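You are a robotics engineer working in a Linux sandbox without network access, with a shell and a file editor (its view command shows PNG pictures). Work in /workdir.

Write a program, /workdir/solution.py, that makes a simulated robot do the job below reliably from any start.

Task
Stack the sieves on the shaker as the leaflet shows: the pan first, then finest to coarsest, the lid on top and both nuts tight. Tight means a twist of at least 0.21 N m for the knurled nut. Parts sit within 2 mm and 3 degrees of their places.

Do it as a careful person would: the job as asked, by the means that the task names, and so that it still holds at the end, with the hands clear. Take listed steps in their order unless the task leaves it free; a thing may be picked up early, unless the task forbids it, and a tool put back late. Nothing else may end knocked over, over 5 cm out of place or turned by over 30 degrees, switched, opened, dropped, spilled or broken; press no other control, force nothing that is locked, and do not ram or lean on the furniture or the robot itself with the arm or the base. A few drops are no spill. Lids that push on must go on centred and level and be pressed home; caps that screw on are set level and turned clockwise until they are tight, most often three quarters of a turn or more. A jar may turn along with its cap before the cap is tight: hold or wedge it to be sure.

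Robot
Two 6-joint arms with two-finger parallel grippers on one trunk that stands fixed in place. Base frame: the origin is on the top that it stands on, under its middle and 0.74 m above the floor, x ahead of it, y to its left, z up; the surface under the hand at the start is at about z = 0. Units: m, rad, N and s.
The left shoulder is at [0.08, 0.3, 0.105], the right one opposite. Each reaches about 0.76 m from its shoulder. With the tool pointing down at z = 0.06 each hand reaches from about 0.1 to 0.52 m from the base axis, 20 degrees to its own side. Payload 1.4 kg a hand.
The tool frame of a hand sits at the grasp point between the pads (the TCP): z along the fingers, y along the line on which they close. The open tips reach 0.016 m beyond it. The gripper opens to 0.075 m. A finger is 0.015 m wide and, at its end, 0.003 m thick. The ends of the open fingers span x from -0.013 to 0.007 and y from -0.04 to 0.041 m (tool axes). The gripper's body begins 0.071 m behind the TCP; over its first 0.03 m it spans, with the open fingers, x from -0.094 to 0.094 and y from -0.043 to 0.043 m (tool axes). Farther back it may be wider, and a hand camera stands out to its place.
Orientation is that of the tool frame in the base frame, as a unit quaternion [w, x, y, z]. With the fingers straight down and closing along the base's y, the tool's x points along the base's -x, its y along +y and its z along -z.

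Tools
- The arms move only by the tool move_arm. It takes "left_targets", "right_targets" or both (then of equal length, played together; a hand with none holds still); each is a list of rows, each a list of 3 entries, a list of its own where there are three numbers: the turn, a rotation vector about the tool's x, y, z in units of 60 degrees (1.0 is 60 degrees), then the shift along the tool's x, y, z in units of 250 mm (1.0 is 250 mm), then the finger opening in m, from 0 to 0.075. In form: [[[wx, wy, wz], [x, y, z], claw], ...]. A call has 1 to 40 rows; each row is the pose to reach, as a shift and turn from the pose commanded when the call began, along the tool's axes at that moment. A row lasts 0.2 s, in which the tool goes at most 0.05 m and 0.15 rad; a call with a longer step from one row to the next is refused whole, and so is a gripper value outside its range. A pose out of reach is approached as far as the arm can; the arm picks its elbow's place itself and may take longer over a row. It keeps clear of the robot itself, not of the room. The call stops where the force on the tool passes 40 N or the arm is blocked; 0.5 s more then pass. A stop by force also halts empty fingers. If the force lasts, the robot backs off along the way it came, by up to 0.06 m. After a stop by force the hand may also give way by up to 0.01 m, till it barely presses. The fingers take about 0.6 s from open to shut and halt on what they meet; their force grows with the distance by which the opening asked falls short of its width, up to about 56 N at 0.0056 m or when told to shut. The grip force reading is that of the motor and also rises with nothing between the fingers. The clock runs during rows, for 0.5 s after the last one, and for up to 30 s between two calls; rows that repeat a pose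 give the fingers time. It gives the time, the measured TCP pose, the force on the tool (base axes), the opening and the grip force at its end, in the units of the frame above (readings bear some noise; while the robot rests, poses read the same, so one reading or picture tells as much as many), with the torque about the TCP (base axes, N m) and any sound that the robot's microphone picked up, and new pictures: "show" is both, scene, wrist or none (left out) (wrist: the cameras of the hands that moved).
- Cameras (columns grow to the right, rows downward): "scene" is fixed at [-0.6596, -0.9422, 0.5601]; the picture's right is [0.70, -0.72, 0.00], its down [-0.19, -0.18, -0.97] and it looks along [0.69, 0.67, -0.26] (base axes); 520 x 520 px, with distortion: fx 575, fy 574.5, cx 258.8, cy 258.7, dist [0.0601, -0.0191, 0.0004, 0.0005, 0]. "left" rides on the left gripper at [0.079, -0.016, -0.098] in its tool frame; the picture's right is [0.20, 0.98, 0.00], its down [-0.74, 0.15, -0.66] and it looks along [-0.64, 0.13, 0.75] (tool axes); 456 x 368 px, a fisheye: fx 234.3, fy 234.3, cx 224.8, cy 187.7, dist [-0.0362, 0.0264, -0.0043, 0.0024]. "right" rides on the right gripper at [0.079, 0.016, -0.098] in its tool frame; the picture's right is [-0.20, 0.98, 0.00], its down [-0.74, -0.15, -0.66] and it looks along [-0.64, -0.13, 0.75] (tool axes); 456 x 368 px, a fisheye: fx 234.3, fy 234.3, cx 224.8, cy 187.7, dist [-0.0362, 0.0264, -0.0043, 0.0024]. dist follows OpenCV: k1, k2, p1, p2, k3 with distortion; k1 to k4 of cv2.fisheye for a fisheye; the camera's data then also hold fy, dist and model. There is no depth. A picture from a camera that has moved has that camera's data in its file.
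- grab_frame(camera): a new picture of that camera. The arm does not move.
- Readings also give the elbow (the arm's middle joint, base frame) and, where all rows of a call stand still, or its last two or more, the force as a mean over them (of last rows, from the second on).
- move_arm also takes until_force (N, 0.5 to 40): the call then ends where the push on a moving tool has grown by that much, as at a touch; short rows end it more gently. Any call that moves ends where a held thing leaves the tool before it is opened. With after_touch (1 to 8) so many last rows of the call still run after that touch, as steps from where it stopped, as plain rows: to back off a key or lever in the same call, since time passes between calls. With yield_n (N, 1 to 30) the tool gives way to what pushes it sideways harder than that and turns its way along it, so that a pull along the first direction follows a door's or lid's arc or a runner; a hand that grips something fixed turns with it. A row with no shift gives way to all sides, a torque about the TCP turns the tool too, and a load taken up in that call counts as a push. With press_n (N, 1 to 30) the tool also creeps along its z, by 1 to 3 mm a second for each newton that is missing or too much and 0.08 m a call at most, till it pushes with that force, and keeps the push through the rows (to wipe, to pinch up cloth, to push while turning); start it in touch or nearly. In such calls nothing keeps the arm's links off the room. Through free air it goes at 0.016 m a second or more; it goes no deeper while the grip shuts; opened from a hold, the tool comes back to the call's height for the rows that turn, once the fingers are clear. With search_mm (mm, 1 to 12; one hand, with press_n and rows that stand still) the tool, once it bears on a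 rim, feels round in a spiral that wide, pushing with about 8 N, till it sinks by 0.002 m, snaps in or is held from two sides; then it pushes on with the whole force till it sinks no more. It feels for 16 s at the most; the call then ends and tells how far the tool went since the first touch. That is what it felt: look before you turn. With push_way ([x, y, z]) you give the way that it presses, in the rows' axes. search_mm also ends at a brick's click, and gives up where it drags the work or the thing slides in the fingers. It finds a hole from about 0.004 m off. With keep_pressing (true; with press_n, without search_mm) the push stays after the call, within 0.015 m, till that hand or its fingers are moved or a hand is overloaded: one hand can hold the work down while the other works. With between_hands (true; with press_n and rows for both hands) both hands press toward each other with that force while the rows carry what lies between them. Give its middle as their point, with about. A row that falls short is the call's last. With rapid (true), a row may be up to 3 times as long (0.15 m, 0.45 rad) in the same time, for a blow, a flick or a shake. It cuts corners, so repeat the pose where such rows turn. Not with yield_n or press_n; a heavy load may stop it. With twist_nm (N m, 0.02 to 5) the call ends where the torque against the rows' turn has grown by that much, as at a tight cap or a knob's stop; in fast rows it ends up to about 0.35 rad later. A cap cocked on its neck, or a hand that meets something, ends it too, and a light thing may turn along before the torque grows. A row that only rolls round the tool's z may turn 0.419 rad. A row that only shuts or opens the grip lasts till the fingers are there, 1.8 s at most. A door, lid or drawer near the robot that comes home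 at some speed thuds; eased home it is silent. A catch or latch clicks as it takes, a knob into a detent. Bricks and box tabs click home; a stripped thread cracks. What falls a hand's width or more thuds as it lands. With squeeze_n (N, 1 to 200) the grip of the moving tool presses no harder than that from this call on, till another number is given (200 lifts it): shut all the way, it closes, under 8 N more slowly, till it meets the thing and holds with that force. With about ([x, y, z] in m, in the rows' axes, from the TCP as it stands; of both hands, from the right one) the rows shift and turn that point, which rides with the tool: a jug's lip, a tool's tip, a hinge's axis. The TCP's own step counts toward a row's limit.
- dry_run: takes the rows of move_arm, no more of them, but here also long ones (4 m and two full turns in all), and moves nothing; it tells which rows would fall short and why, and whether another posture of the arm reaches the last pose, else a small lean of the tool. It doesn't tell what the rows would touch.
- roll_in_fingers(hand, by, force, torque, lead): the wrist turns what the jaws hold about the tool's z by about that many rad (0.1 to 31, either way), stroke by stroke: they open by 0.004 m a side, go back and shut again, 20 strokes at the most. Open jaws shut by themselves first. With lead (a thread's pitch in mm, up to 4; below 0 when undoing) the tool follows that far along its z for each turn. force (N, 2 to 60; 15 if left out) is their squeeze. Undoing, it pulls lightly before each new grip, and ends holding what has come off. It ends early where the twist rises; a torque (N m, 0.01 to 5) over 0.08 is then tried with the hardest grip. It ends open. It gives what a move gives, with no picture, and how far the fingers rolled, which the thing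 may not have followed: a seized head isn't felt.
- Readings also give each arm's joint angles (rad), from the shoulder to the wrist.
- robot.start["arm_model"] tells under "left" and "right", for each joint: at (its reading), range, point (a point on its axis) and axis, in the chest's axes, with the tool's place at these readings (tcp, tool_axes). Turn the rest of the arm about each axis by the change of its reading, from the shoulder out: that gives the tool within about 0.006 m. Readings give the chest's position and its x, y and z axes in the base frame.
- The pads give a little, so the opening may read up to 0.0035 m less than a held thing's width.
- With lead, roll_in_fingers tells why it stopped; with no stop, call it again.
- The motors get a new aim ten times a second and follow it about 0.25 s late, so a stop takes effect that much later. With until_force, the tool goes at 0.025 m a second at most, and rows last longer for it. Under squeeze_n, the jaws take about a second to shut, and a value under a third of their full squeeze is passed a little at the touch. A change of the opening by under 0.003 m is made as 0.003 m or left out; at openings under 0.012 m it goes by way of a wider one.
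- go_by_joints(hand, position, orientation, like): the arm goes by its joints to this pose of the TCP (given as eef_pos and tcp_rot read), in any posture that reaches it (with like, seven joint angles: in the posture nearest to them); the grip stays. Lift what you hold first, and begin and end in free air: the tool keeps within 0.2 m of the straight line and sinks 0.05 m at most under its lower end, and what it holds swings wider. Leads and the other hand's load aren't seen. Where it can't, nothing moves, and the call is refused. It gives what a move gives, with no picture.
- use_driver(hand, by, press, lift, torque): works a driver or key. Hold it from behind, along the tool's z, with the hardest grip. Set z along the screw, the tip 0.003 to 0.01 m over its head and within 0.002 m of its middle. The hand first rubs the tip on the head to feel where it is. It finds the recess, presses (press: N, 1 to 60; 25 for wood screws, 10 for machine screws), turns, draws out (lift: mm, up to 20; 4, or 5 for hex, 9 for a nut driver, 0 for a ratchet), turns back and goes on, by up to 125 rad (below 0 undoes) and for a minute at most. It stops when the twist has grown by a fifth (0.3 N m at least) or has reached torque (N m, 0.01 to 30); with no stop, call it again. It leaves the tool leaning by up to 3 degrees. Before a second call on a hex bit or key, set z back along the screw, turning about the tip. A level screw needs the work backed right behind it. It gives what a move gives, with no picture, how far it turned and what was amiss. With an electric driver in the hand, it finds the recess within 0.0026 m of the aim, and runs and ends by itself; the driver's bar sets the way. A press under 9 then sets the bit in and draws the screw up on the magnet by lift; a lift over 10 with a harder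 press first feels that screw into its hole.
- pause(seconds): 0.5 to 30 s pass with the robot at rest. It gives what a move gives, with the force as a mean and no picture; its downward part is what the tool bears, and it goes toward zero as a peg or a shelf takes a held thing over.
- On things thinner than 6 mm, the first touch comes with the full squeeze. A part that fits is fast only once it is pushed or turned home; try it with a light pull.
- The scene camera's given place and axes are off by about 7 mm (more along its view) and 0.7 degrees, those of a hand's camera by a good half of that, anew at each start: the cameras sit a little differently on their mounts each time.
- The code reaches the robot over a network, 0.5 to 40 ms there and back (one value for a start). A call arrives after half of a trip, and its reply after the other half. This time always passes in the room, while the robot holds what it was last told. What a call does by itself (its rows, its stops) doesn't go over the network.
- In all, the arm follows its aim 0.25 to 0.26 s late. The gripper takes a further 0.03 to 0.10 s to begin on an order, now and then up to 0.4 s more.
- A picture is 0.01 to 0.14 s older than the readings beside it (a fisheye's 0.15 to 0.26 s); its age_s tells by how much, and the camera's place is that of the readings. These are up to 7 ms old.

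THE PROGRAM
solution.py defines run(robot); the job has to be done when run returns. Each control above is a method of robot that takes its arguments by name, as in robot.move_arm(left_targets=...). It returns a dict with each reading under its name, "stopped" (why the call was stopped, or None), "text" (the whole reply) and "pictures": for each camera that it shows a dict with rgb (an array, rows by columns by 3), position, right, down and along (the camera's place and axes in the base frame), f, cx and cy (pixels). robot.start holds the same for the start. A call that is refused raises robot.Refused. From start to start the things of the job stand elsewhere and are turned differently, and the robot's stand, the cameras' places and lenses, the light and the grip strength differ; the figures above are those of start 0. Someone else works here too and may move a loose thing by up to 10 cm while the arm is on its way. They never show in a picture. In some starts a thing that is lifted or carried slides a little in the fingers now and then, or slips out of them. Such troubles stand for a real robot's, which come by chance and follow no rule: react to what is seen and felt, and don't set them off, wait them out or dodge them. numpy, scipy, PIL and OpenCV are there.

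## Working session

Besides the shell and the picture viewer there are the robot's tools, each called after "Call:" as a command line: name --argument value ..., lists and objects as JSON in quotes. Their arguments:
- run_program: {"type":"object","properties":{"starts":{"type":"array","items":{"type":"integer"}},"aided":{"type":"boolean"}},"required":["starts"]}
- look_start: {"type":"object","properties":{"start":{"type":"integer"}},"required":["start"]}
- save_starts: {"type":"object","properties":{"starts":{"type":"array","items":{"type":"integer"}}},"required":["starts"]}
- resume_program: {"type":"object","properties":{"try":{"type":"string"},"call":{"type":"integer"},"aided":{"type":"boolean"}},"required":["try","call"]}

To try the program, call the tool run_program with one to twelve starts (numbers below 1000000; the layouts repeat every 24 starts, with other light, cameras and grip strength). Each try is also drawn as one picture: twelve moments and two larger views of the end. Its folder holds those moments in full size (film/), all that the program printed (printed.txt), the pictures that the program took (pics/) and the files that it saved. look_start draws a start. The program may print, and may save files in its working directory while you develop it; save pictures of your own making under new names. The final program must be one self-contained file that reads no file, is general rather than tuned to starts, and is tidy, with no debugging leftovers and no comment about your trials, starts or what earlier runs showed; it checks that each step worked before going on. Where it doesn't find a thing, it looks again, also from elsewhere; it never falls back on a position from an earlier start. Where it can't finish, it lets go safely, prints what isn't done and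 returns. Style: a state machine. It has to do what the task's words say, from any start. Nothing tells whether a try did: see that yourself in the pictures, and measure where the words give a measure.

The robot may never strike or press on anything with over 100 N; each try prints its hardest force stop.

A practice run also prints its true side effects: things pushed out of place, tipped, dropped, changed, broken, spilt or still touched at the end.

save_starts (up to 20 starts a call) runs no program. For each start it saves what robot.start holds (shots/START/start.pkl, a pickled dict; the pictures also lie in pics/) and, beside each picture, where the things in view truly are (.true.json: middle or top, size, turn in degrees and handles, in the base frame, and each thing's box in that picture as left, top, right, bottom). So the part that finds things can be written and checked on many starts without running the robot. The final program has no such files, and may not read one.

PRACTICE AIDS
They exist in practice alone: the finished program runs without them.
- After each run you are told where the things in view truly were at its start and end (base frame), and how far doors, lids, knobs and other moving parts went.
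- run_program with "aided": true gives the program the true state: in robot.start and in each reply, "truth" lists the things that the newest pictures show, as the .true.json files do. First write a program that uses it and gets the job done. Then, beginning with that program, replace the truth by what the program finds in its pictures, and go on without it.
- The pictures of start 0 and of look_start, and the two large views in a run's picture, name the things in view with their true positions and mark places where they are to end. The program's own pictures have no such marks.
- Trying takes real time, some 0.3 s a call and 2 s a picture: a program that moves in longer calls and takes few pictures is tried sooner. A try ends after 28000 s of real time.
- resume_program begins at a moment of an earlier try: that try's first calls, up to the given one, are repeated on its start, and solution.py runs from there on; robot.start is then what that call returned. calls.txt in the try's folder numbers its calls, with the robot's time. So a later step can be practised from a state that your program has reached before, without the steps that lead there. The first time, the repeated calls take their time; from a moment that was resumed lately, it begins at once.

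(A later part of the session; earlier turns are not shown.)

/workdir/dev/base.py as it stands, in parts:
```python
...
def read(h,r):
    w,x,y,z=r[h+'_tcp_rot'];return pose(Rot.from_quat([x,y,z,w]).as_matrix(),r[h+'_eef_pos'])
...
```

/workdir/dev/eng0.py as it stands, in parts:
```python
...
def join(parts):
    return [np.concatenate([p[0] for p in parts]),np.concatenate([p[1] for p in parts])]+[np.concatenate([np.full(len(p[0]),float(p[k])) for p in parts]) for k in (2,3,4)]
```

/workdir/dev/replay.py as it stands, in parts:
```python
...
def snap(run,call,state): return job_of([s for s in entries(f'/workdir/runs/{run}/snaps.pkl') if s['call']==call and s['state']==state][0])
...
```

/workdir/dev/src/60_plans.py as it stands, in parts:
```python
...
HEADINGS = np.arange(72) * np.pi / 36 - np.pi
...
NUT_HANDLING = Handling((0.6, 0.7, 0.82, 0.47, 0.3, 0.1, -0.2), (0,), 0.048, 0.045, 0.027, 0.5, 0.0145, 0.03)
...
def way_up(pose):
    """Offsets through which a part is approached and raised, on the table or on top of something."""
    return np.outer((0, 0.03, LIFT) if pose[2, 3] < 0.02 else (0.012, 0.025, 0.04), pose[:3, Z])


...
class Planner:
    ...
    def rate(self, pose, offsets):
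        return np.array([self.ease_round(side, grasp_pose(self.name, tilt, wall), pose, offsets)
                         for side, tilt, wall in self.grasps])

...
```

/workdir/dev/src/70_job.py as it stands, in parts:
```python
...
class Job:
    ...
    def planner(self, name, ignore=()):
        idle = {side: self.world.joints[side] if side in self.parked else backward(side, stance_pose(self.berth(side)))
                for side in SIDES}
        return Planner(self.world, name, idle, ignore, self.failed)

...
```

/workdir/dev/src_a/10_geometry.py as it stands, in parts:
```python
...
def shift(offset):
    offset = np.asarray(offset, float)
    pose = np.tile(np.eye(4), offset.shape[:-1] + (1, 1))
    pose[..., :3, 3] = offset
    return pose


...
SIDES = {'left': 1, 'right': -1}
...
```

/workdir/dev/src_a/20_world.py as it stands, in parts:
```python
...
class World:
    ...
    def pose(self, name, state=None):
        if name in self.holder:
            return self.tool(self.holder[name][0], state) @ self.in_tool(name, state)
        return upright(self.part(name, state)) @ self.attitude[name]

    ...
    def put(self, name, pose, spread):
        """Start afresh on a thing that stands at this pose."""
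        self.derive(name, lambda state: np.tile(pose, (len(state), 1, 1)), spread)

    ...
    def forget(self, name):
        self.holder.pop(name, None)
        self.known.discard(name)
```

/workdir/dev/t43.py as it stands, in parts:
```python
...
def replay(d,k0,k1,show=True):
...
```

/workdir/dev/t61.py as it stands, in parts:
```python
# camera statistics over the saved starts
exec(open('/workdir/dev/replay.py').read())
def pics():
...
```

```bash
cd /workdir; cat dev/src/40_space.py dev/src/45_eyes.py
```

```text
# ------------------------------------------------------------------ keeping clear

FINGER_BALLS = np.array(  # x, y from the pad, z, radius
    [(x, 0.001, 0.012, 0.004) for x in (-0.009, 0.003)]
    + [(x, 0.002, 0.001, 0.006) for x in (-0.013, 0.002)]
    + [(x, 0.004, -0.014, 0.008) for x in (-0.022, -0.011, 0.001)]
    + [(x, 0.008, -0.032, 0.011) for x in (-0.040, -0.021, -0.002)]
    + [(x, 0.012, -0.055, 0.014) for x in (-0.070, -0.048, -0.026, -0.005)])
BODY_BALLS = np.array(
    [(x, y, -0.081, 0.017) for x in (-0.078, -0.054, -0.030, -0.006) for y in (-0.028, 0, 0.028)]
    + [(-0.044, 0, z, 0.04) for z in (-0.11, -0.14, -0.17)]
    + [(x, 0, -0.105 - (0.08 - x) * 0.3, 0.012) for x in (0.01, 0.03, 0.05)])
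LINK_BALLS = (np.array([(0, 0, z, 0.04) for z in np.linspace(0.05, UPPER_ARM, 5)]),
              np.array([(x, 0, FOREARM[1], 0.037) for x in np.linspace(0, FOREARM[0], 6)]),
              np.array([(0, 0, -0.037, 0.04), (0.045, 0, -0.06, 0.038), (0.076, 0, -WRIST_DROP, 0.035)]))
# Upright cylinders (x, y, radius, bottom, top) round the mast and the arms' bases, as they are and as they are shunned.
BODY = [(-0.01, 0, 0.06, 0, 1)] + [(0.06, y * sign, 0.045, 0, top) for sign in (1, -1)
                                   for y, top in ((0.3, 0.14), (0.24, 0.005), (0.36, 0.005))]
SHUNNED = [(0.011, 0, 0.04, 0, 0.085)] + [
    (0.06, y * sign, radius, 0, top) for sign in (1, -1)
    for y, radius, top in ((0.3, 0.072, 0.112), (0.216, 0.042, 0.055), (0.384, 0.042, 0.055))]


def post_gap(posts, points):
    """The distance of points from the nearest of some upright cylinders."""
    x, y, z = np.moveaxis(points.astype(np.float32), -1, 0)
    near = np.full_like(x, 9)
    for px, py, radius, bottom, top in np.float32(posts):
        aside, above = np.hypot(x - px, y - py) - radius, np.maximum(z - top, bottom - z)
        inside = np.minimum(np.maximum(aside, above), 0)
        near = np.minimum(near, np.hypot(np.maximum(aside, 0), np.maximum(above, 0)) + inside)
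    return near


def hand_balls(side, opening):
    finger = FINGER_BALLS + [0, opening / 2, 0, 0]
    camera = [*camera_mount(side)[:3, 3] + [0.002, 0, -0.003], 0.019]
    return np.vstack([finger, finger * [1, -1, 1, 1], BODY_BALLS, camera])


def arm_balls(side, q):
    """A coarse cover of a whole arm in the base frame."""
    sets = LINK_BALLS + (np.array([(-0.02, 0, -0.03, 0.06), (-0.02, 0, -0.11, 0.08), (0.08, 0, -0.1, 0.03)]),)
    return np.vstack([np.c_[carry(frame, balls[:, :3]), balls[:, 3]]
                      for frame, balls in zip(link_frames(side, q), sets)])


def part_balls(name):
    if name in NUTS:
        return np.array([[0, 0, 0.009, 0.014]])
    angles = np.arange(24) * np.pi / 12
    levels = (0.008,) if name == 'lid' else (0.008, 0.026)
    balls = [(0.045 * np.cos(a), 0.045 * np.sin(a), z, 0.008) for a in angles for z in levels]
    if name == 'lid':
        balls += [(x, 0, 0.014, 0.013) for x in (-ROD_Y, ROD_Y)]
    return np.array(balls)


class Space:
    """What one arm has to keep clear of, given the poses of the things and the other arm's joints."""

    def __init__(self, world, side, poses, other_joints=None, floor=0.04):
        self.world, self.side = world, side
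        self.floor = floor  # things may have been moved, so the arms travel above them all
        self.shaker = poses.get('shaker')
        self.posts = list(BODY)
        for name, pose in poses.items():
            for x, y, radius, bottom, top in solids(name):
                foot = carry(pose, [(x, y, 0)])[0]
                slant = radius * np.sin(lean_of(pose))
                self.posts.append((foot[0], foot[1], radius, foot[2] + bottom - slant, foot[2] + top + slant))
        joints = world.joints[other(side)] if other_joints is None else other_joints
        self.other = arm_balls(other(side), joints) + [0, 0, 0, 0.02]
        # Nothing is known of the room beyond the parts, so the arm stays inside a fence round them.
        self.fence_rows = np.linspace(-0.8, 0.8, 81)
        self.fence_x = np.max([np.full(81, 0.51)] + [x + 0.085 - (np.abs(self.fence_rows - y) - 0.1).clip(0)
                                                     for x, y in world.sites], 0)
        self.fence_y = 0.5 if self.shaker is None else max(self.shaker[1, 3] + 0.66, 0.45)

    def gap(self, centres, radii):
        """Least clearance of balls (..., n, 3) from the surroundings."""
        x, y, z = np.moveaxis(centres.astype(np.float32), -1, 0)
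        ahead = np.interp(y, self.fence_rows, self.fence_x) + 0.35 * z - x
        near = np.min([self.fence_y - y, 0.94 * ahead, z - self.floor, post_gap(self.posts, centres)], 0)
        if self.shaker is not None:
            local = carry(inverse(self.shaker), centres)
            for half_x, half_y, top in ((PLATE_X, PLATE_Y, PLATE_TOP), (0.069, 0.096, 0.03)):
                out = np.stack([np.abs(local[..., 0]) - half_x, np.abs(local[..., 1]) - half_y, z - top], -1)
                near = np.minimum(near, length(np.maximum(out, 0)) + np.minimum(out.max(-1), 0))
        for bx, by, bz, radius in self.other:
            near = np.minimum(near, np.sqrt((x - bx) ** 2 + (y - by) ** 2 + (z - bz) ** 2) - radius)
        return (near - radii).min(-1)

    def clearance(self, tools, opening, load=None):
        """Least clearance at each tool pose; -1 where the arm cannot take it. load is (name, pose in the tool)."""
        q = self.world.joints_for(self.side, tools)
        able = joint_room(q) > 0.04
        result = np.full(len(tools), -1.0)
        if not able.any():
            return result
        frames = link_frames(self.side, q[able])
        links = [carry(frame, balls[:, :3]) for frame, balls in zip(frames, LINK_BALLS)]
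        balls = hand_balls(self.side, opening)
        body = (post_gap(SHUNNED, carry(frames[-1], balls[:, :3])) - balls[:, 3]).min(1)
        table = (carry(tools[able], balls[:, :3])[..., 2] - balls[:, 3] + 0.008)[:, balls[:, 2] < -0.05].min(1)
        if load is not None:
            held = part_balls(load[0])
            balls = np.vstack([balls, np.c_[carry(load[1], held[:, :3]), held[:, 3]]])
        to_upper_arm = length(carry(frames[-1], balls[:, :3])[:, :, None] - links[0][:, None])
        own = (to_upper_arm - balls[:, 3, None]).min((1, 2)) - 0.046
        radii = np.concatenate([balls[:, 3], LINK_BALLS[1][:, 3], LINK_BALLS[2][:, 3]])
        room = self.gap(np.concatenate([carry(tools[able], balls[:, :3])] + links[1:], 1), radii)
        result[able] = np.min([body, table, own, room], 0)
        return result

    def route(self, start, goal, opening, load=None):
        """Stances on a short way from start to goal with as much clearance as can be had, or None."""
        rng = np.random.default_rng(0)
        ends = np.array([start, goal])
        ends_free = self.clearance(stance_pose(ends), opening, load)

        def advance(origin, aim):
            """The last free stance on the straight way to the aim; near the ends less room will do."""
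            stances = np.linspace(origin, aim, int(stride(origin, aim) / 0.008) + 2)
            need = np.minimum((ends_free.clip(0) - 0.002 + 0.2 * stride(stances[:, None], ends)).min(1), margin)
            if ends_free[0] < 0:
                need[stride(stances, start) < 0.03] = ends_free[0] - 0.002
            blocked = np.flatnonzero(self.clearance(stance_pose(stances[1:]), opening, load) < need[1:])
            return aim if not len(blocked) else stances[blocked[0] - 1] if blocked[0] > 1 else origin

        def grow(tree, aim):
            branch = min(tree, key=lambda stances: stride(stances[-1], aim))
            tree.append(branch + [advance(branch[-1], aim)])
            return tree[-1][-1]

        for margin in (0.025, 0.014, 0.005):
            if advance(start, goal) is goal:
                return ends
            trees = [[start]], [[goal]]
            for round_ in range(300):
                aim = start + rng.uniform(-0.2, 1.2, 5).clip(0, 1) * (goal - start)
                aim += rng.normal(0, (0.08, 0.08, 0.06, 0.35, 0.06 if load else 0.2)) * min(0.4 + round_ / 60, 1.6)
                tip = grow(trees[round_ % 2], aim)
                if grow(trees[1 - round_ % 2], tip) is tip:
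                    return shortened(trees[0][-1] + trees[1][-1][::-1], lambda a, b: advance(a, b) is b)
        return None


def stride(first, second):
    """The distance between stances."""
    return length((first - second) * (1, 1, 1, 0.12, 0.15))


def shortened(stances, is_free):
    """A route with its corners cut, first from the one end and then from the other."""
    for _ in range(2):
        points = [stances[0]] + [point for a, b in zip(stances, stances[1:]) for point in np.linspace(a, b, 5)[1:]]
        stances, here = points[:1], 0
        while here < len(points) - 1:
            here = next(k for k in range(len(points) - 1, here, -1)
                        if k == here + 1 or is_free(points[here], points[k]))
            stances.append(points[here])
        stances.reverse()
    return np.array(stances)


# ------------------------------------------------------------------ finding and following the things

TABLE_COLOUR = np.array([180.0, 155.0, 125.0])
GREY = np.array([0.13, 0.14])  # red minus green and green minus blue of a grey thing, as shares of its brightness
BAND_HUE = {'blue sieve': -2.06, 'green sieve': 2.55, 'yellow sieve': 1.32, 'red sieve': 0.0}
KINDS = {'shaker': ['shaker'], 'lid': ['lid'], 'ring': RINGS + UNNAMED, NUTS[0]: NUTS}
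STANDING = (0.03, 0.03, 0.0003, 0.003, 0.003, 0.1)  # how far the pose of a thing on the table may be from a guess at it
ROLLED = (0.03, 0.03, 0.0005, 0.05, 0.05, 0.2)  # that of a fallen nut
TUMBLED = (0.03, 0.03, 0.02, 0.1, 0.1, 0.1)  # that of another fallen part
CIRCLE = turn(Z, np.arange(48) * np.pi / 24)[:, :3, 0]


def footprint(name):
    return {'lid': LID_R, 'shaker': 0.068}.get(name, NUT_R if name in NUTS else RING_R)


def stack_top(name):
    """The height at which a part would rest on the stack."""
    if name in RINGS:
        return PAN_SEAT + RING_PITCH * RINGS.index(name)
    return LID_SEAT if name == 'lid' else LID_SEAT + LID_TOP


def middle_of(pose):
    """A point on a part's axis that is near the middle of a nut's knurl."""
    return carry(pose, [0.0115 * UP])[..., 0, :]


def is_overturned(name, pose):
    return name in NUTS and lean_of(pose) > 0.4


def attitudes(name, most_lean):
    """The poses in which a fallen part may lie with its lowest point at height 0."""
    leans, step = ((0, 0.73, np.pi / 2, np.pi), 0.4) if name in NUTS else (np.arange(5) * 0.22, 0.22)
    poses = [turn(Z, way) @ turn(Y, lean) for lean in leans if lean <= most_lean
             for way in np.linspace(0, 2 * np.pi, int(2 * np.pi * np.sin(lean) / step) + 1, endpoint=False)]
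    return [rise(-lowest(name, pose)) @ pose for pose in poses]


def sure_score(name):
    """The score of a fit above which a fallen part surely lies as it was fitted."""
    return 0.85 if name in NUTS else 0.62 if name == 'pan' else 0.7


@dataclass
class Guess:
    score: float
    pose: np.ndarray
    rest: np.ndarray  # the same attitude and height over the origin
    blur: float  # at which it was scored


def best_apart(guesses, apart, most):
    """The best of the guesses that differ in their place or in the way that their axis points."""
    best = []
    for guess in sorted(guesses, key=lambda entry: -entry.score):
        if all(length(guess.pose[:2, 3] - kept.pose[:2, 3]) > apart
               or length(guess.pose[:3, Z] - kept.pose[:3, Z]) > 0.35 for kept in best):
            best.append(guess)
        if len(best) == most:
            break
    return best


def best_yaw(view, into, name, guess):
    """The guessed pose, turned so that the ears of the lid or the corners of the shaker fit."""
    if name not in ('lid', 'shaker'):
        return guess.pose
    tries = []
    for yaw in np.arange(-1.57, 1.57, 0.07) if name == 'lid' else np.arange(-0.3, 0.31, 0.03):
        poses = shift(grid((-0.003, 0, 0.003), (-0.003, 0, 0.003), (0,))) @ guess.pose @ turn(Z, yaw)
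        scores = view.match(thing_edges(name, inverse(into @ poses[4])[:3, 3]), into @ poses, guess.blur)
        tries.append((scores.max(), poses[scores.argmax()]))
    return max(tries, key=lambda entry: entry[0])[1]


def is_brass(colours):
    return (colours[..., 1] > 0.16) & (colours[..., 1] < 0.5) & (colours[..., 2] > 0.32) & (colours[..., 0] > 50)


def white_balance(picture):
    """Gains that give the table its usual colour. It is the warmer part of what the picture's upper half shows."""
    pixels = cv2.blur(picture['rgb'], (5, 5))[:len(picture['rgb']) // 2].reshape(-1, 3).astype(float)
    pixels = pixels[(pixels.min(1) > 40) & (pixels.max(1) < 250)]
    hues = np.log(pixels[:, [0, 2]] / pixels[:, [1]])
    warmth = hues[:, 0] - hues[:, 1]
    table = (warmth >= np.percentile(warmth, 70)) & (warmth <= np.percentile(warmth, 90))
    for _ in range(3):
        table = length(hues - np.median(hues[table], 0)) < 0.05
    return TABLE_COLOUR / np.median(pixels[table], 0)


def levelling_blur(picture):
    """The blur that makes a camera's pictures as soft as those of any other, judged by its strongest edges."""
    grey = picture['rgb'].astype(np.float32).mean(2)
    rows, columns = np.indices(grey.shape)
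    inside = np.hypot(rows - picture['cy'], columns - picture['cx']) < 0.95 * picture['f']
    fine, coarse = (np.hypot(*np.gradient(cv2.GaussianBlur(grey, (0, 0), blur))) for blur in (0.6, 2.5))
    strong = inside & (coarse > np.percentile(coarse[inside], 98.5))
    ratio = np.median(cv2.dilate(fine, np.ones((3, 3)))[strong] / coarse[strong]) ** 2
    return np.sqrt(np.clip(0.52 - (6.58 - 0.69 * ratio) / (ratio - 1), 0.35 ** 2, 0.72 ** 2))


def ring_name(view, name, pose):
    """Which ring this is, by the colour of its wall; None if that does not show clearly."""
    eye = inverse(pose)[:3, 3]
    angle, height = grid(np.arctan2(eye[1], eye[0]) + np.linspace(-0.8, 0.8, 33), np.linspace(0.014, 0.028, 5)).T
    wall = view.colours_on(name, pose, np.c_[RING_R * np.cos(angle), RING_R * np.sin(angle), height])
    around = view.colours_on(name, pose, 0.085 * CIRCLE)
    pixels_high = view.focal[0] * 0.024 * (length(eye[:2]) - RING_R) / length(eye - 0.02 * UP) ** 2
    if len(wall) < 60 or len(around) < 10 or pixels_high < 2.5:
        return None
    tint = wall[:, 1:] - GREY
    tint = np.median(tint[np.argsort(-length(tint))[:len(tint) // 3]], 0)
    for candidate, hue in BAND_HUE.items():
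        if length(tint) > 0.25 and abs(wrap(np.arctan2(tint[1], tint[0]) - hue)) < 0.3:
            return candidate
    if length(tint) < 0.15 and pixels_high > 5:
        shade, warmth = np.percentile(wall[:, 0], 25) / np.percentile(around[:, 0], 70), np.median(wall[:, 2])
        if shade > 0.6 and warmth > 0.17:
            return 'pan'
        if shade < 0.56 and warmth < 0.155:
            return 'black sieve'
    return None


def is_convincing(view, name, fit):
    if fit is None or fit.score < (0.57 if name in NUTS else 0.7 if name == 'pan' else 0.62) or fit.surprise > 20:
        return False
    if view.share(name, fit.pose) < (0.3 if name == 'shaker' else 0.5):
        return False
    if name not in NUTS:
        return True
    brass = is_brass(view.colours(carry(fit.pose, 0.009 * CIRCLE + 0.013 * UP)))
    plain_around = np.abs(view.colours(fit.middle + 0.028 * CIRCLE)[:, 2] - 0.2) < 0.08
    return brass.mean() > (0.2 if fit.score > 0.72 else 0.7) and plain_around.mean() > 0.5


class Eyes:
    """Looks with the hand cameras and keeps the world up to date."""

    def __init__(self, robot, world):
        self.robot, self.world = robot, world
        pictures = robot.start['pictures']
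        self.levels = {side: (white_balance(pictures[side]), levelling_blur(pictures[side])) for side in SIDES}
        self.mounted = set()  # the cameras whose place on the hand has been measured
        self.lost = set(PARTS + UNNAMED + ['shaker'])  # the things whose place is not known now
        self.fixed = {'shaker'}  # the things that nobody moves
        self.fallen = {}  # the parts that may lie anyhow: where they fell

    def give_up_on(self, name):
        """A part may have fallen or been knocked over. The nuts cannot be told apart."""
        self.lost.add(name)
        self.fallen[name] = self.world.pose(name)[:2, 3]
        self.world.forget(name)
        for twin in set(NUTS) - self.fixed if name in NUTS else ():
            self.fallen.setdefault(twin, self.fallen[name])

    def look(self, side, gap, wanted=(), picture=None):
        """Follow the things in view and search for those that are gone or wanted; returns the fits by name."""
        world = self.world
        view = View(picture or self.robot.grab_frame(camera=side)['pictures'][side], *self.levels[side])
        if side not in self.mounted and gap > 0.07:
            self.find_fingers(view, side, gap)
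        held = [name for name, holder in world.holder.items() if holder[0] == side]
        view.mask_hand(world.mount(side), gap + 0.005 * (gap > 0.01 and bool(held)))
        balls = arm_balls(other(side), world.joints[other(side)])
        view.mask_balls(carry(inverse(world.camera(side)), balls[:, :3]), balls[:, 3])
        lost_before, fits = set(self.lost), {}
        poses = self.place_blockers(view, side)
        telling = {name: view.share(name, pose) ** 2 * footprint(name) / length(pose[:3, 3])
                   for name, pose in poses.items()}
        for name in sorted(poses, key=lambda n: (n not in held, -telling[n])):
            self.follow(view, side, name, fits)
        sought = (self.lost - lost_before) | (self.lost & set(wanted))
        for name in sorted(self.fallen):
            if name in sought or name in fits and fits[name].score < sure_score(name):
                self.search_fallen(view, side, name, fits)
        for kind, names in KINDS.items():
            if sought & self.lost & set(names):
                self.search(view, side, kind, fits)
        self.name_rings(view, side, fits)
        return fits

    def place_blockers(self, view, side):
        into = inverse(self.world.camera(side))
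        view.blockers = {name: into @ self.world.pose(name) for name in sorted(self.world.known - self.lost)}
        return view.blockers

    def is_loose(self, name):
        return name not in self.fixed and name not in self.world.holder

    def seen_from(self, side, name):
        return lambda state: inverse(self.world.camera(side, state)) @ self.world.pose(name, state)

    def take_in(self, name, pose_at, fit):
        """Pass a fit on to the filter; the smaller a thing is, the less its apparent size tells of its distance."""
        distance, depth_share = length(fit.middle), 0.04 if name in NUTS else 0.006 if name == 'fingers' else 0.003
        lever = np.eye(6)
        lever[:3, 3:] = np.cross(np.eye(3), fit.pose[:3, 3] - fit.middle).T
        floor = np.diag([(0.0001 + 0.0005 * distance) ** 2] * 3 + [0.005 ** 2] * 3)
        floor[:3, :3] += depth_share ** 2 * np.outer(fit.middle, fit.middle)
        weight = np.linalg.solve(np.eye(6) + fit.weight @ lever @ floor @ lever.T, fit.weight)
        self.world.observe(pose_at, fit.pose, weight)

    def find_fingers(self, view, side, gap):
        def pose_at(state):
            return inverse(self.world.mount(side, state))

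        fit = view.fit('fingers', *self.world.expect(pose_at), finger_edges(gap))
        if fit and fit.score > 0.75:
            self.take_in('fingers', pose_at, fit)
            self.mounted.add(side)

    def follow(self, view, side, name, fits):
        expected, cov = self.world.expect(self.seen_from(side, name))
        size = view.focal[0] * footprint(name) / length(expected[:3, 3])
        share = view.share(name, expected)
        if share < (0.3 if self.is_loose(name) else 0.15) or size < (6 if name in NUTS else 20):
            return
        fit = view.fit(name, expected, cov)
        if fit and fit.score > (0.4 if name in self.world.holder else 0.5) and fit.surprise < 30 and fit.extent > 30:
            self.take_in(name, self.seen_from(side, name), fit)
            fits[name] = fit
        elif share > 0.55 and self.is_loose(name):
            self.lost.add(name)
        self.place_blockers(view, side)

    def is_free(self, places, kind):
        """Which places lie on the table, away from the robot and from the things whose place is known."""
        x, y = places.T
        free = (x > -0.02) & (x < 0.66) & (np.abs(y) < 0.8)
        taken = [(np.zeros(2), 0.05)] + [(arm_base(side)[:2], 0.045) for side in SIDES]
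        taken += [(pose[:2, 3], footprint(name)) for name, pose in self.world.standing(self.lost).items()]
        for centre, radius in taken:
            free &= length(places - centre) > radius + footprint(kind) - 0.012
        return free

    def scan(self, view, side, kind, rest, is_possible):
        """Score a thing in the pose rest, shifted to each possible place in view; returns the good guesses."""
        camera, cov = self.world.expect(lambda state: self.world.camera(side, state))
        into, eye = inverse(camera), camera[:3, 3]
        height = PLATE_TOP if kind == 'shaker' else 0.028 if kind in ['ring'] + RINGS else 0.012
        middle = carry(rest, [height * UP])[0]
        doubt = min(int(np.sqrt(cov[3, 3] + cov[4, 4]) / 0.022), 2) * (kind not in NUTS)
        guesses = []
        for step, blur, closest, farthest in ((4, 2.5, 0, 6 * footprint(kind)), (2, 1.3, 6 * footprint(kind), 0.6)):
            rays = view.all_rays[::step, ::step].reshape(-1, 3) @ camera[:3, :3].T
            reach = (middle[2] - eye[2]) / np.minimum(rays[:, 2], -1e-6)
            sight = (rays * reach[:, None])[(reach > closest) & (reach <= farthest)]
            sight = sight[is_possible(eye[:2] + sight[:, :2])]
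            if kind in NUTS:
                sight = sight[is_brass(view.colours(sight @ camera[:3, :3]))]
            tiles = np.unique((sight[:, :2] / 0.07).round(), axis=0, return_inverse=True)[1].ravel()
            for tile in np.unique(tiles):
                edges = thing_edges(kind, carry(inverse(rest), [middle - sight[tiles == tile].mean(0)])[0])
                edges = edges[length(edges[:, 0, :2]) < 0.056] if kind == 'lid' else edges
                points = np.vstack([sight[tiles == tile] * (1 + 0.045 * k) for k in range(-doubt, doubt + 1)])
                poses = shift(eye + points - middle) @ rest
                scores = view.match(edges[::len(edges) // 50 + 1], into @ poses, blur)
                guesses += [Guess(scores[k], poses[k], rest, blur) for k in np.argsort(-scores)[:12] if scores[k] > 0.3]
        return guesses

    def examine(self, view, side, name, guess, spread):
        """Fit a thing at a guess; returns the pose at which it would rest there, and the fit if that is convincing."""
        world, into = self.world, inverse(self.world.camera(side))
        start = best_yaw(view, into, name, guess)
        pose = rise(guess.rest[2, 3] - start[2, 3]) @ start
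        expected, cov = world.expect(lambda state: inverse(world.camera(side, state)) @ pose)
        axes = np.kron(np.eye(2), into[:3, :3])
        cov += axes @ np.diag(np.square(spread)) @ axes.T
        leeway = np.repeat((0.12 * footprint(name), max(0.015, spread[3])), 3)
        fit = view.fit(name, into @ start, np.diag(leeway ** 2))
        fit = fit and view.refine(name, fit.pose, expected, cov)
        return pose, fit if is_convincing(view, name, fit) else None

    def take_up(self, view, side, name, pose, spread, fit):
        self.world.put(name, pose, spread)
        self.take_in(name, self.seen_from(side, name), fit)
        self.world.sites.append(self.world.pose(name)[:2, 3])
        self.lost.discard(name)
        self.place_blockers(view, side)
        return fit

    def search(self, view, side, kind, fits):
        """Take up the things of a kind that stand where nothing was known to be."""
        guesses = self.scan(view, side, kind, np.eye(4), lambda places: self.is_free(places, kind))
        for guess in best_apart(guesses, 0.8 * footprint(kind), {'ring': 9, 'shaker': 3, 'lid': 3}.get(kind, 6)):
            missing = [name for name in (UNNAMED if kind == 'ring' else KINDS[kind]) if name in self.lost]
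            if not missing or not self.is_free(guess.pose[None, :2, 3], kind)[0]:
                continue
            pose, fit = self.examine(view, side, missing[0], guess, STANDING)
            if not fit and kind == 'ring' and 'pan' not in fits:
                pose, fit = self.examine(view, side, 'pan', guess, STANDING)
            if fit and self.is_free((self.world.camera(side) @ fit.pose)[None, :2, 3], kind)[0]:
                fits[missing[0]] = self.take_up(view, side, missing[0], pose, STANDING, fit)

    def landings(self, name):
        """Where a fallen part may lie: the height of what bears it, the area's centre and radius, and its most lean."""
        shaker, fall = self.world.pose('shaker')[:2, 3], self.fallen[name]
        if name in NUTS:
            return [(0, fall, 1, np.pi), (PLATE_TOP, shaker, 0.11, np.pi), (stack_top(name), shaker, 0.08, np.pi)]
        return [(0, fall, 0.17, 0), (0, fall, 0.15, 1), (RING_H - RING_SKIRT / 2, fall, 0.12, 0.5),
                (stack_top(name), shaker, 0.06, 0.5)]

    def merit_of_landing(self, view, side, name, fit):
        """The merit of a fit of a fallen part. With so many ways in which it may lie, only a good view of it counts."""
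        pose, eye = self.world.camera(side) @ fit.pose, inverse(fit.pose)[:3, 3]
        others = np.array(list(self.world.standing(self.lost | {name}).values()))
        if length(middle_of(others) - middle_of(pose)).min() < 0.022:
            return 0
        if name in NUTS:
            return fit.merit - 1.5 * length(eye) ** 2 * is_overturned(name, pose)
        if view.share(name, fit.pose) < 0.7 or eye[2] < 0.3 * length(eye):
            return 0
        return fit.merit if name == 'lid' or ring_name(view, name, fit.pose) in (name, None) else 0

    def search_fallen(self, view, side, name, fits):
        """Take up a part that has fallen, whether it lies on the table, on another part or on the shaker."""
        spread = ROLLED if name in NUTS else TUMBLED
        best, found = fits[name].score + 0.03 if name in fits else 0.55, None
        for floor, centre, radius, most_lean in self.landings(name):
            guesses = []
            for rest in attitudes(name, most_lean):
                guesses += self.scan(view, side, name, rise(floor) @ rest, lambda at: length(at - centre) < radius)
            for guess in best_apart(guesses, 0.5 * footprint(name), 12):
                pose, fit = self.examine(view, side, name, guess, spread)
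                merit = self.merit_of_landing(view, side, name, fit) if fit else 0
                if merit > best:
                    best, found = merit, (pose, spread, fit)
            if best > sure_score(name) + 0.05:
                break
        if found:
            fits[name] = self.take_up(view, side, name, *found)

    def name_rings(self, view, side, fits):
        """Name the rings on the table by their colours; the newest sight of a ring counts."""
        for old in [name for name in fits if name in KINDS['ring'] and self.is_loose(name)]:
            new = ring_name(view, old, view.blockers[old])
            if new and new not in fits and self.is_loose(new):
                self.rename(old, new)
                fits[new] = fits.pop(old)
                self.place_blockers(view, side)
        for name in self.lost & set(UNNAMED):
            self.world.forget(name)

    def name_last_ring(self):
        """If one ring is missing and one is left without a name, they are the same."""
        unnamed, missing = set(UNNAMED) - self.lost, set(RINGS) & self.lost
        if len(unnamed) == len(missing) == 1:
            self.rename(*unnamed, *missing)

    def rename(self, old, new):
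        self.world.rename(old, new)
        self.lost = self.lost - {new} | {old}
```

```bash
cd /workdir; awk '/approach.*nut/{f=1} f' runs/036_start1029/notes.txt | cut -c1-240 | head -90; echo; grep -n -B8 -A12 "approach.*yellow" runs/036_start87/notes.txt | cut -c1-220 | head -50
```

```text
 579.5 > approach #253 first nut left tilt 0.82 h -1.22->-0.61 ease 0.73 1 None
 585.0 look83 r    | true [ 0.512 -0.03   0.008] yaw -45.0 tilt 0
 590.3 look84 l fir:0.90/1 gre:0.86/2 red:0.80/1 bla:0.74/1 blu:0.90/0 yel:0.82/0 lid:0.68/0 sha:0.67/2   | true [ 0.512 -0.03   0.008] yaw -45.0 tilt 0
 590.3 > take #257
 597.7 look85 l fir:0.67/0 pan:0.55/7 yel:0.76/9 blu:0.81/5 gre:0.75/1 red:0.70/0   | true [ 0.512 -0.03   0.008] yaw -45.0 tilt 0
 603.5 > lift #262
 605.8 look86 l fir:0.60/0 red:0.81/1 gre:0.82/1 blu:0.90/0 yel:0.84/0 bla:0.70/0 lid:0.66/0 sha:0.64/0   | true [ 0.514 -0.031  0.071] yaw -45.0 tilt 0
 605.8 > carry #264
 608.4 STOPPED stopped in row 7 (left hand): the held thing left the tool; the commanded pose is now the measured one [ 0.4315  0.0122  0.232  -1.0235  0.8737]
 608.4 SOUND heard: thud
 608.4 EXC Setback('stopped in row 7 (left hand): the held thing left the tool; the commanded pose is now the measured one')
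 608.4 > recover #265
 610.3 > retreat #267
 612.2 look87 l lid:0.76/2 red:0.79/3 yel:0.83/0 bla:0.94/2  
 612.2 > choose #269
 612.2 > find #269
 617.6 look88 l gre:0.87/2 blu:0.92/0 yel:0.90/0 sha:0.90/3 red:0.79/0 bla:0.95/0 lid:0.82/0 fir:0.88/0 sec:0.87/0   | true [ 0.461 -0.012  0.008] yaw -63.0 tilt 0
 617.6 > choose #271
 617.6 > approach #271 second nut right tilt 0.70 h 1.57->0.44 ease 0.74 -1 None
 632.0 look89 l    | true [ 0.227 -0.2    0.008] yaw -108.0 tilt 0
 637.9 look90 r sec:0.89/1 sha:0.73/1 blu:0.82/1 gre:0.84/0   | true [ 0.227 -0.2    0.008] yaw -108.0 tilt 0
 637.9 > take #275
 645.0 look91 r sec:0.73/2 sha:0.68/1 blu:0.66/0   | true [ 0.227 -0.2    0.008] yaw -108.0 tilt 0
 653.0 > lift #280
 655.3 look92 r sec:0.62/0 sha:0.75/1 gre:0.69/0 blu:0.85/0 yel:0.53/0   | true [ 0.226 -0.199  0.077] yaw -108.0 tilt 0
 655.3 > carry #282
 657.7 STOPPED stopped in row 6 (right hand): the held thing left the tool; the commanded pose is now the measured one [ 0.288  -0.1803  0.1939  1.0226  0.6776]
 657.7 SOUND heard: thud
 657.7 EXC Setback('stopped in row 6 (right hand): the held thing left the tool; the commanded pose is now the measured one')
 657.7 > recover #283
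 659.5 > retreat #285
 659.5 look93 r lid:0.68/1 gre:0.88/2 blu:0.88/1 yel:0.94/1 sha:0.82/1 red:0.94/1 bla:0.93/3  
 659.5 > choose #286
 659.5 > find #286
 669.9 look94 r   
 675.0 look95 l lid:0.72/1 yel:0.80/1 gre:0.84/0 red:0.83/0 blu:0.84/0 sha:0.90/2 bla:0.85/1  
 681.4 look96 l lid:0.73/1 gre:0.85/0 blu:0.81/0 red:0.83/0 yel:0.85/0 sha:0.91/1 bla:0.86/1  
 689.3 look97 l lid:0.77/0 yel:0.72/1 gre:0.79/0 red:0.83/1 blu:0.84/0 bla:0.95/1 sha:0.86/1 fir:0.89/0  
 696.9 look98 l   
 701.3 look99 r lid:0.78/2 red:0.91/1 yel:0.89/0 gre:0.84/1 blu:0.91/0 bla:0.96/2 fir:0.92/0 sha:0.91/1  
 706.9 look100 r fir:0.92/3 blu:0.85/0 sha:0.91/1 gre:0.85/0  
 711.9 look101 r fir:0.92/1 sha:0.88/0 blu:0.75/0  
 717.1 look102 r gre:0.90/1 blu:0.88/0 yel:0.93/1 fir:0.90/1 lid:0.74/0 red:0.93/1 sha:0.91/0 bla:0.95/0  
 723.8 look103 r fir:0.91/1 sha:0.82/0  
 729.6 look104 r   
 734.7 look105 l fir:0.79/2  
 739.7 look106 l sha:0.83/5 blu:0.89/0 gre:0.84/0 yel:0.81/0 lid:0.74/0 red:0.78/1 bla:0.95/0  
 744.6 look107 l   
 748.0 look108 l   
 750.7 look109 l   
 756.2 look110 r blu:0.93/1 gre:0.87/1 fir:0.92/0 sha:0.87/1 yel:0.91/0 red:0.90/1 lid:0.61/0 bla:0.94/0  
 762.8 look111 r   
 765.5 look112 r   
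 767.6 look113 r   
 773.8 look114 l   
 777.4 look115 l lid:0.74/1 fir:0.83/1 blu:0.92/0 bla:0.95/1 red:0.87/1 yel:0.92/0 sha:0.89/1 gre:0.86/0  
 783.1 look116 l gre:0.87/1 blu:0.89/0 fir:0.89/0 yel:0.91/0 sha:0.89/1 red:0.88/0 lid:0.76/0 bla:0.93/0  
 789.2 look117 l blu:0.82/2 gre:0.74/0 sec:0.74/0  
 789.2 > choose #334
 789.2 > approach #334 first nut right tilt 0.70 h -0.26->0.44 ease 0.74 -1 None
 800.5 look118 l    | true [ 0.259 -0.187  0.008] yaw -121.0 tilt 0
 803.8 look119 r gre:0.94/0 yel:0.95/1 fir:0.92/0 blu:0.93/0 red:0.93/0 bla:0.77/1 sha:0.93/1 lid:0.63/2   | true [ 0.259 -0.187  0.008] yaw -121.0 tilt 0
 803.8 > take #338
 810.7 look120 r fir:0.81/0 gre:0.89/1 blu:0.89/0 yel:0.90/0 red:0.88/0 sha:0.74/1   | true [ 0.259 -0.187  0.008] yaw -121.0 tilt 0
 819.1 > lift #343
 821.5 look121 r fir:0.71/0 gre:0.92/1 yel:0.95/0 blu:0.92/0 red:0.93/0 sha:0.92/0 bla:0.77/0 lid:0.62/1   | true [ 0.257 -0.191  0.076] yaw -121.0 tilt 1
 821.5 > carry #345
 825.1 look122 r fir:0.81/0 lid:0.76/1 red:0.86/3 yel:0.87/0 bla:0.89/0 gre:0.72/2 sha:0.78/1 blu:0.62/0   | true [ 0.336 -0.159  0.28 ] yaw -81.0 tilt 1
 831.8 > bring_over #349
 833.7 > line_up #350
 833.7 look123 r fir:0.81/0 lid:0.78/1 red:0.84/1 yel:0.75/0 bla:0.88/0 sha:0.75/1   | off -0.8,-1.2 aside 1.5 up 36.3 lean 0.4 | true [ 0.367 -0.161  0.278] yaw -81.0 tilt 0
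 840.5 look124 r fir:0.81/0 lid:0.77/1 red:0.87/1 yel:0.85/0 bla:0.90/0 gre:0.64/1 sha:0.78/1   | off -1.4,-0.3 aside 1.4 up 20.9 lean 1.3 | true [ 0.366 -0.16   0.263] yaw -81.0 tilt 1
 845.6 look125 r fir:0.81/0 lid:0.78/0 red:0.87/1 yel:0.85/0 bla:0.90/0 gre:0.67/0 sha:0.80/1   | off -2.8,-0.4 aside 2.9 up 21.3 lean 1.0 | true [ 0.365 -0.16   0.264] yaw -81.0 tilt 1
 845.6 > lower #356
 854.3 look126 r fir:0.72/0 lid:0.78/0 red:0.88/0 yel:0.87/0 gre:0.74/1 bla:0.88/1 sha:0.79/1 blu:0.68/0   | off 0.5,0.0 aside 0.5 up -0.3 lean 0.8 | true [ 0.368 -0.16   0.242] yaw -81.0 tilt 0
 854.3 > let_go #360
 860.3 > inspect #363
 860.3 look127 r lid:0.76/1 fir:0.86/0 red:0.86/0 bla:0.88/0 yel:0.73/0   | off 0.3,-0.1 aside 0.3 up -0.3 lean 0.2 | true [ 0.368 -0.16   0.242] yaw -81.0 tilt 0
 860.3 > choose #364
 860.3 > find #364
 869.0 look128 r   
 874.0 look129 l lid:0.73/1 yel:0.82/1 gre:0.84/0 blu:0.82/0 red:0.82/1 sha:0.90/2 fir:0.70/0 bla:0.88/0  
 878.8 look130 l lid:0.73/5 gre:0.84/1 blu:0.82/0 red:0.83/0 yel:0.84/0 sha:0.90/1 fir:0.76/0 bla:0.86/0  
 884.5 look131 l yel:0.81/0 gre:0.79/0 lid:0.79/0 blu:0.85/0 red:0.82/1 bla:0.95/0 sha:0.86/1 fir:0.78/0  
 888.2 look132 l   
 892.2 look133 l blu:0.89/2 sha:0.89/0 gre:0.84/0 yel:0.80/0 lid:0.74/0 red:0.80/1 bla:0.95/0  
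 897.2 look134 l   
 900.5 look135 l   
 903.2 look136 l   
 909.2 look137 r blu:0.92/1 gre:0.88/0 fir:0.81/1 yel:0.92/0 sha:0.87/1 red:0.91/0 lid:0.61/0 bla:0.94/0  

68- 217.3 > centre #100
69- 217.3 > let_go #100
70- 223.3 > inspect #103
71- 223.3 look34 l gre:0.79/1 red:0.87/0 yel:0.85/0 blu:0.85/1 pan:0.54/0 sha:0.82/1   | off -0.4,0.1 aside 0.4 up -0.1 lean 0.4 | true [0.367 0.31  0.116] yaw 37.0 tilt 0
72- 223.3 > choose #104
73- 223.3 > find #104
74- 234.9 look35 l yel:0.86/1 bla:0.87/0  
75- 234.9 > choose #106
76: 234.9 > approach #106 yellow sieve left tilt 0.62 h 0.70->0.87 ease 0.79 0 None
77- 238.8 look36 l yel:0.79/4   | true [0.411 0.534 0.017] yaw 11.0 tilt 0
78- 238.8 > take #108
79- 245.5 look37 l yel:0.77/2   | true [0.411 0.534 0.017] yaw 11.0 tilt 0
80- 251.1 > lift #113
81- 253.4 look38 l yel:0.84/5   | true [0.409 0.533 0.083] yaw 6.0 tilt 3
82- 253.4 > carry #115
83- 257.9 look39 l yel:0.81/0 red:0.85/0 sha:0.89/1 blu:0.88/1 gre:0.80/0   | true [0.299 0.308 0.17 ] yaw 16.0 tilt 0
84- 264.4 > bring_over #119
85- 267.1 > line_up #120
86- 267.1 look40 l yel:0.79/0 gre:0.84/1 red:0.86/0 blu:0.84/1 sha:0.90/1 pan:0.54/0   | off -0.4,-1.5 aside 1.6 up 27.7 lean 0.1 | true [0.368 0.309 0.169] yaw 16.0 tilt 0
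87- 273.5 look41 l yel:0.82/0 gre:0.81/0 red:0.86/0 blu:0.85/0 pan:0.53/0 sha:0.90/1   | off -0.4,0.0 aside 0.4 up 14.0 lean 1.3 | true [0.367 0.31  0.155] yaw 16.0 tilt 1
88- 273.5 > lower #124
```

```bash
cd /workdir; export OMP_NUM_THREADS=1 OPENBLAS_NUM_THREADS=1; cat > dev/t65.py <<'EOF'
"""best clearance for taking a nut at places round the shaker"""
exec(open('/workdir/dev/replay.py').read())
job=snap('036_start1029',271,'approach');W=job.world;S=W.pose('shaker');print(S[:3,3],W.pose('first nut')[:3,3])
W.forget('second nut')
def best(opening,tilts):
    P=job.planner('first nut');P.how=replace(P.how,opening=opening,tilts=tilts);P.grasps=[(s,t,0) for s in SIDES for t in tilts]
    r=P.rate(P.pose,way_up(P.pose));g,h=np.unravel_index(r.argmax(),r.shape);return r.max(),P.grasps[g],HEADINGS[h]
T=NUT_HANDLING.tilts
for o,t in((.048,T),(.04,T),(.034,T),(.034,T+(1.0,1.15,-.4,-.6))): print(o,best(o,t))
for o,t in((.048,T),(.036,T),(.036,T+(1.0,))):
    print(o,t);ys=np.arange(.16,-.161,-.02);print('      '+' '.join(f'{100*y:4.0f}' for y in ys))
    for x in np.arange(.2,-.141,-.02):
        row=[]
        for y in ys:
            if abs(x)<.069+.012 and abs(y)<.096+.012: row.append('   #');continue
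            W.put('first nut',shift(S[:3,3]*[1,1,0]+[x,y,0]),[.001]*6);row.append(f'{25*best(o,t)[0]:4.0f}')
        print(f'{100*x:4.0f}  '+' '.join(row),flush=True)
EOF
time python dev/t65.py
```

```text
[ 0.3739 -0.0846  0.0002] [ 0.4658 -0.0053 -0.    ]
0.048 (np.float64(0.14991953397817115), ('left', 0.82, 0), np.float64(0.6981317007977315))
0.04 (np.float64(0.14991953397817115), ('left', 0.82, 0), np.float64(0.6981317007977315))
0.034 (np.float64(0.1740362341197356), ('left', 0.3, 0), np.float64(-0.26179938779914913))
0.034 (np.float64(0.1740362341197356), ('left', 0.3, 0), np.float64(-0.26179938779914913))
0.048 (0.6, 0.7, 0.82, 0.47, 0.3, 0.1, -0.2)
        16   14   12   10    8    6    4    2    0   -2   -4   -6   -8  -10  -12  -14  -16
  20    11   20   22   18   18   15   14   13   13   14    9   24   25   25   25   25   25
  18    21   25   25   25   25   23   18   18   24   25   25   25   25   25   25   25   25
  16    25   25   25   25   25   25   23   18   24   25   25   25   25   25   25   25   25
  14    25   25   25   25   25   25   24   20   25   25   25   25   25   25   25   25   25
  12    25   25   25   20   18   15   15   15   15   15   18   21   22   25   25   25   25
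  10    25   25   18   12    5    4    3    3    4    3    4    4    6   10   17   25   25
   8    25   25   20    #    #    #    #    #    #    #    #    #    #    #   18   25   25
   6    25   25   15    #    #    #    #    #    #    #    #    #    #    #   18   25   25
   4    25   25   11    #    #    #    #    #    #    #    #    #    #    #   16   25   25
   2    25   25   11    #    #    #    #    #    #    #    #    #    #    #   12   25   25
   0    25   25   11    #    #    #    #    #    #    #    #    #    #    #   11   25   25
  -2    25   25   12    #    #    #    #    #    #    #    #    #    #    #   11   25   25
  -4    25   25   12    #    #    #    #    #    #    #    #    #    #    #   11   25   25
  -6    25   25   14    #    #    #    #    #    #    #    #    #    #    #   15   25   25
  -8    25   25   23    #    #    #    #    #    #    #    #    #    #    #   24   25   25
 -10    25   25   25   24   20   19   18   18   18   18   18   19   19   24   25   25   25
 -12    25   25   25   25   25   25   25   25   25   25   25   25   25   25   25   25   25
 -14    25   25   25   25   25   25   25   25   25   25   25   25   25   25   25   25   25
0.036 (0.6, 0.7, 0.82, 0.47, 0.3, 0.1, -0.2)
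        16   14   12   10    8    6    4    2    0   -2   -4   -6   -8  -10  -12  -14  -16
  20    11   22   23   21   20   18   18   18   17   17   14   23   25   25   25   25   25
  18    25   25   25   25   25   23   18   18   24   25   25   25   25   25   25   25   25
  16    25   25   25   25   25   25   23   18   24   25   25   25   25   25   25   25   25
  14    25   25   25   25   25   25   25   20   25   25   25   25   25   25   25   25   25
  12    25   25   25   25   21   19   18   18   19   19   19   23   25   25   25   25   25
  10    25   25   19   12    7    6    6    5    4    4    4    6    8   11   18   25   25
   8    25   25   20    #    #    #    #    #    #    #    #    #    #    #   18   25   25
   6    25   25   13    #    #    #    #    #    #    #    #    #    #    #   18   25   25
   4    25   25   11    #    #    #    #    #    #    #    #    #    #    #   16   25   25
   2    25   25   11    #    #    #    #    #    #    #    #    #    #    #   13   25   25
   0    25   25   11    #    #    #    #    #    #    #    #    #    #    #   11   25   25
  -2    25   25   12    #    #    #    #    #    #    #    #    #    #    #   11   25   25
  -4    25   25   12    #    #    #    #    #    #    #    #    #    #    #   11   25   25
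  -6    25   25   13    #    #    #    #    #    #    #    #    #    #    #   13   25   25
  -8    25   25   21    #    #    #    #    #    #    #    #    #    #    #   21   25   25
 -10    25   25   25   22   20   19   18   18   18   18   18   19   19   22   25   25   25
 -12    25   25   25   25   25   25   25   25   25   25   25   25   25   25   25   25   25
 -14    25   25   25   25   25   25   25   25   25   25   25   25   25   25   25   25   25
0.036 (0.6, 0.7, 0.82, 0.47, 0.3, 0.1, -0.2, 1.0)
        16   14   12   10    8    6    4    2    0   -2   -4   -6   -8  -10  -12  -14  -16
  20    11   22   23   21   20   18   18   18   17   17   14   23   25   25   25   25   25
  18    25   25   25   25   25   23   18   18   24   25   25   25   25   25   25   25   25
  16    25   25   25   25   25   25   23   18   24   25   25   25   25   25   25   25   25
  14    25   25   25   25   25   25   25   20   25   25   25   25   25   25   25   25   25
  12    25   25   25   25   21   19   18   18   19   19   19   23   25   25   25   25   25
  10    25   25   19   12    7    6    6    5    4    4    4    6    8   11   18   25   25
   8    25   25   20    #    #    #    #    #    #    #    #    #    #    #   18   25   25
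   6    25   25   13    #    #    #    #    #    #    #    #    #    #    #   18   25   25
   4    25   25   11    #    #    #    #    #    #    #    #    #    #    #   16   25   25
   2    25   25   11    #    #    #    #    #    #    #    #    #    #    #   13   25   25
   0    25   25   11    #    #    #    #    #    #    #    #    #    #    #   11   25   25
  -2    25   25   12    #    #    #    #    #    #    #    #    #    #    #   11   25   25
  -4    25   25   12    #    #    #    #    #    #    #    #    #    #    #   11   25   25
  -6    25   25   13    #    #    #    #    #    #    #    #    #    #    #   13   25   25
  -8    25   25   21    #    #    #    #    #    #    #    #    #    #    #   21   25   25
 -10    25   25   25   22   20   19   18   18   18   18   18   19   19   22   25   25   25
 -12    25   25   25   25   25   25   25   25   25   25   25   25   25   25   25   25   25
 -14    25   25   25   25   25   25   25   25   25   25   25   25   25   25   25   25   25
real	0m41.160s
user	0m40.980s
sys	0m0.112s
```

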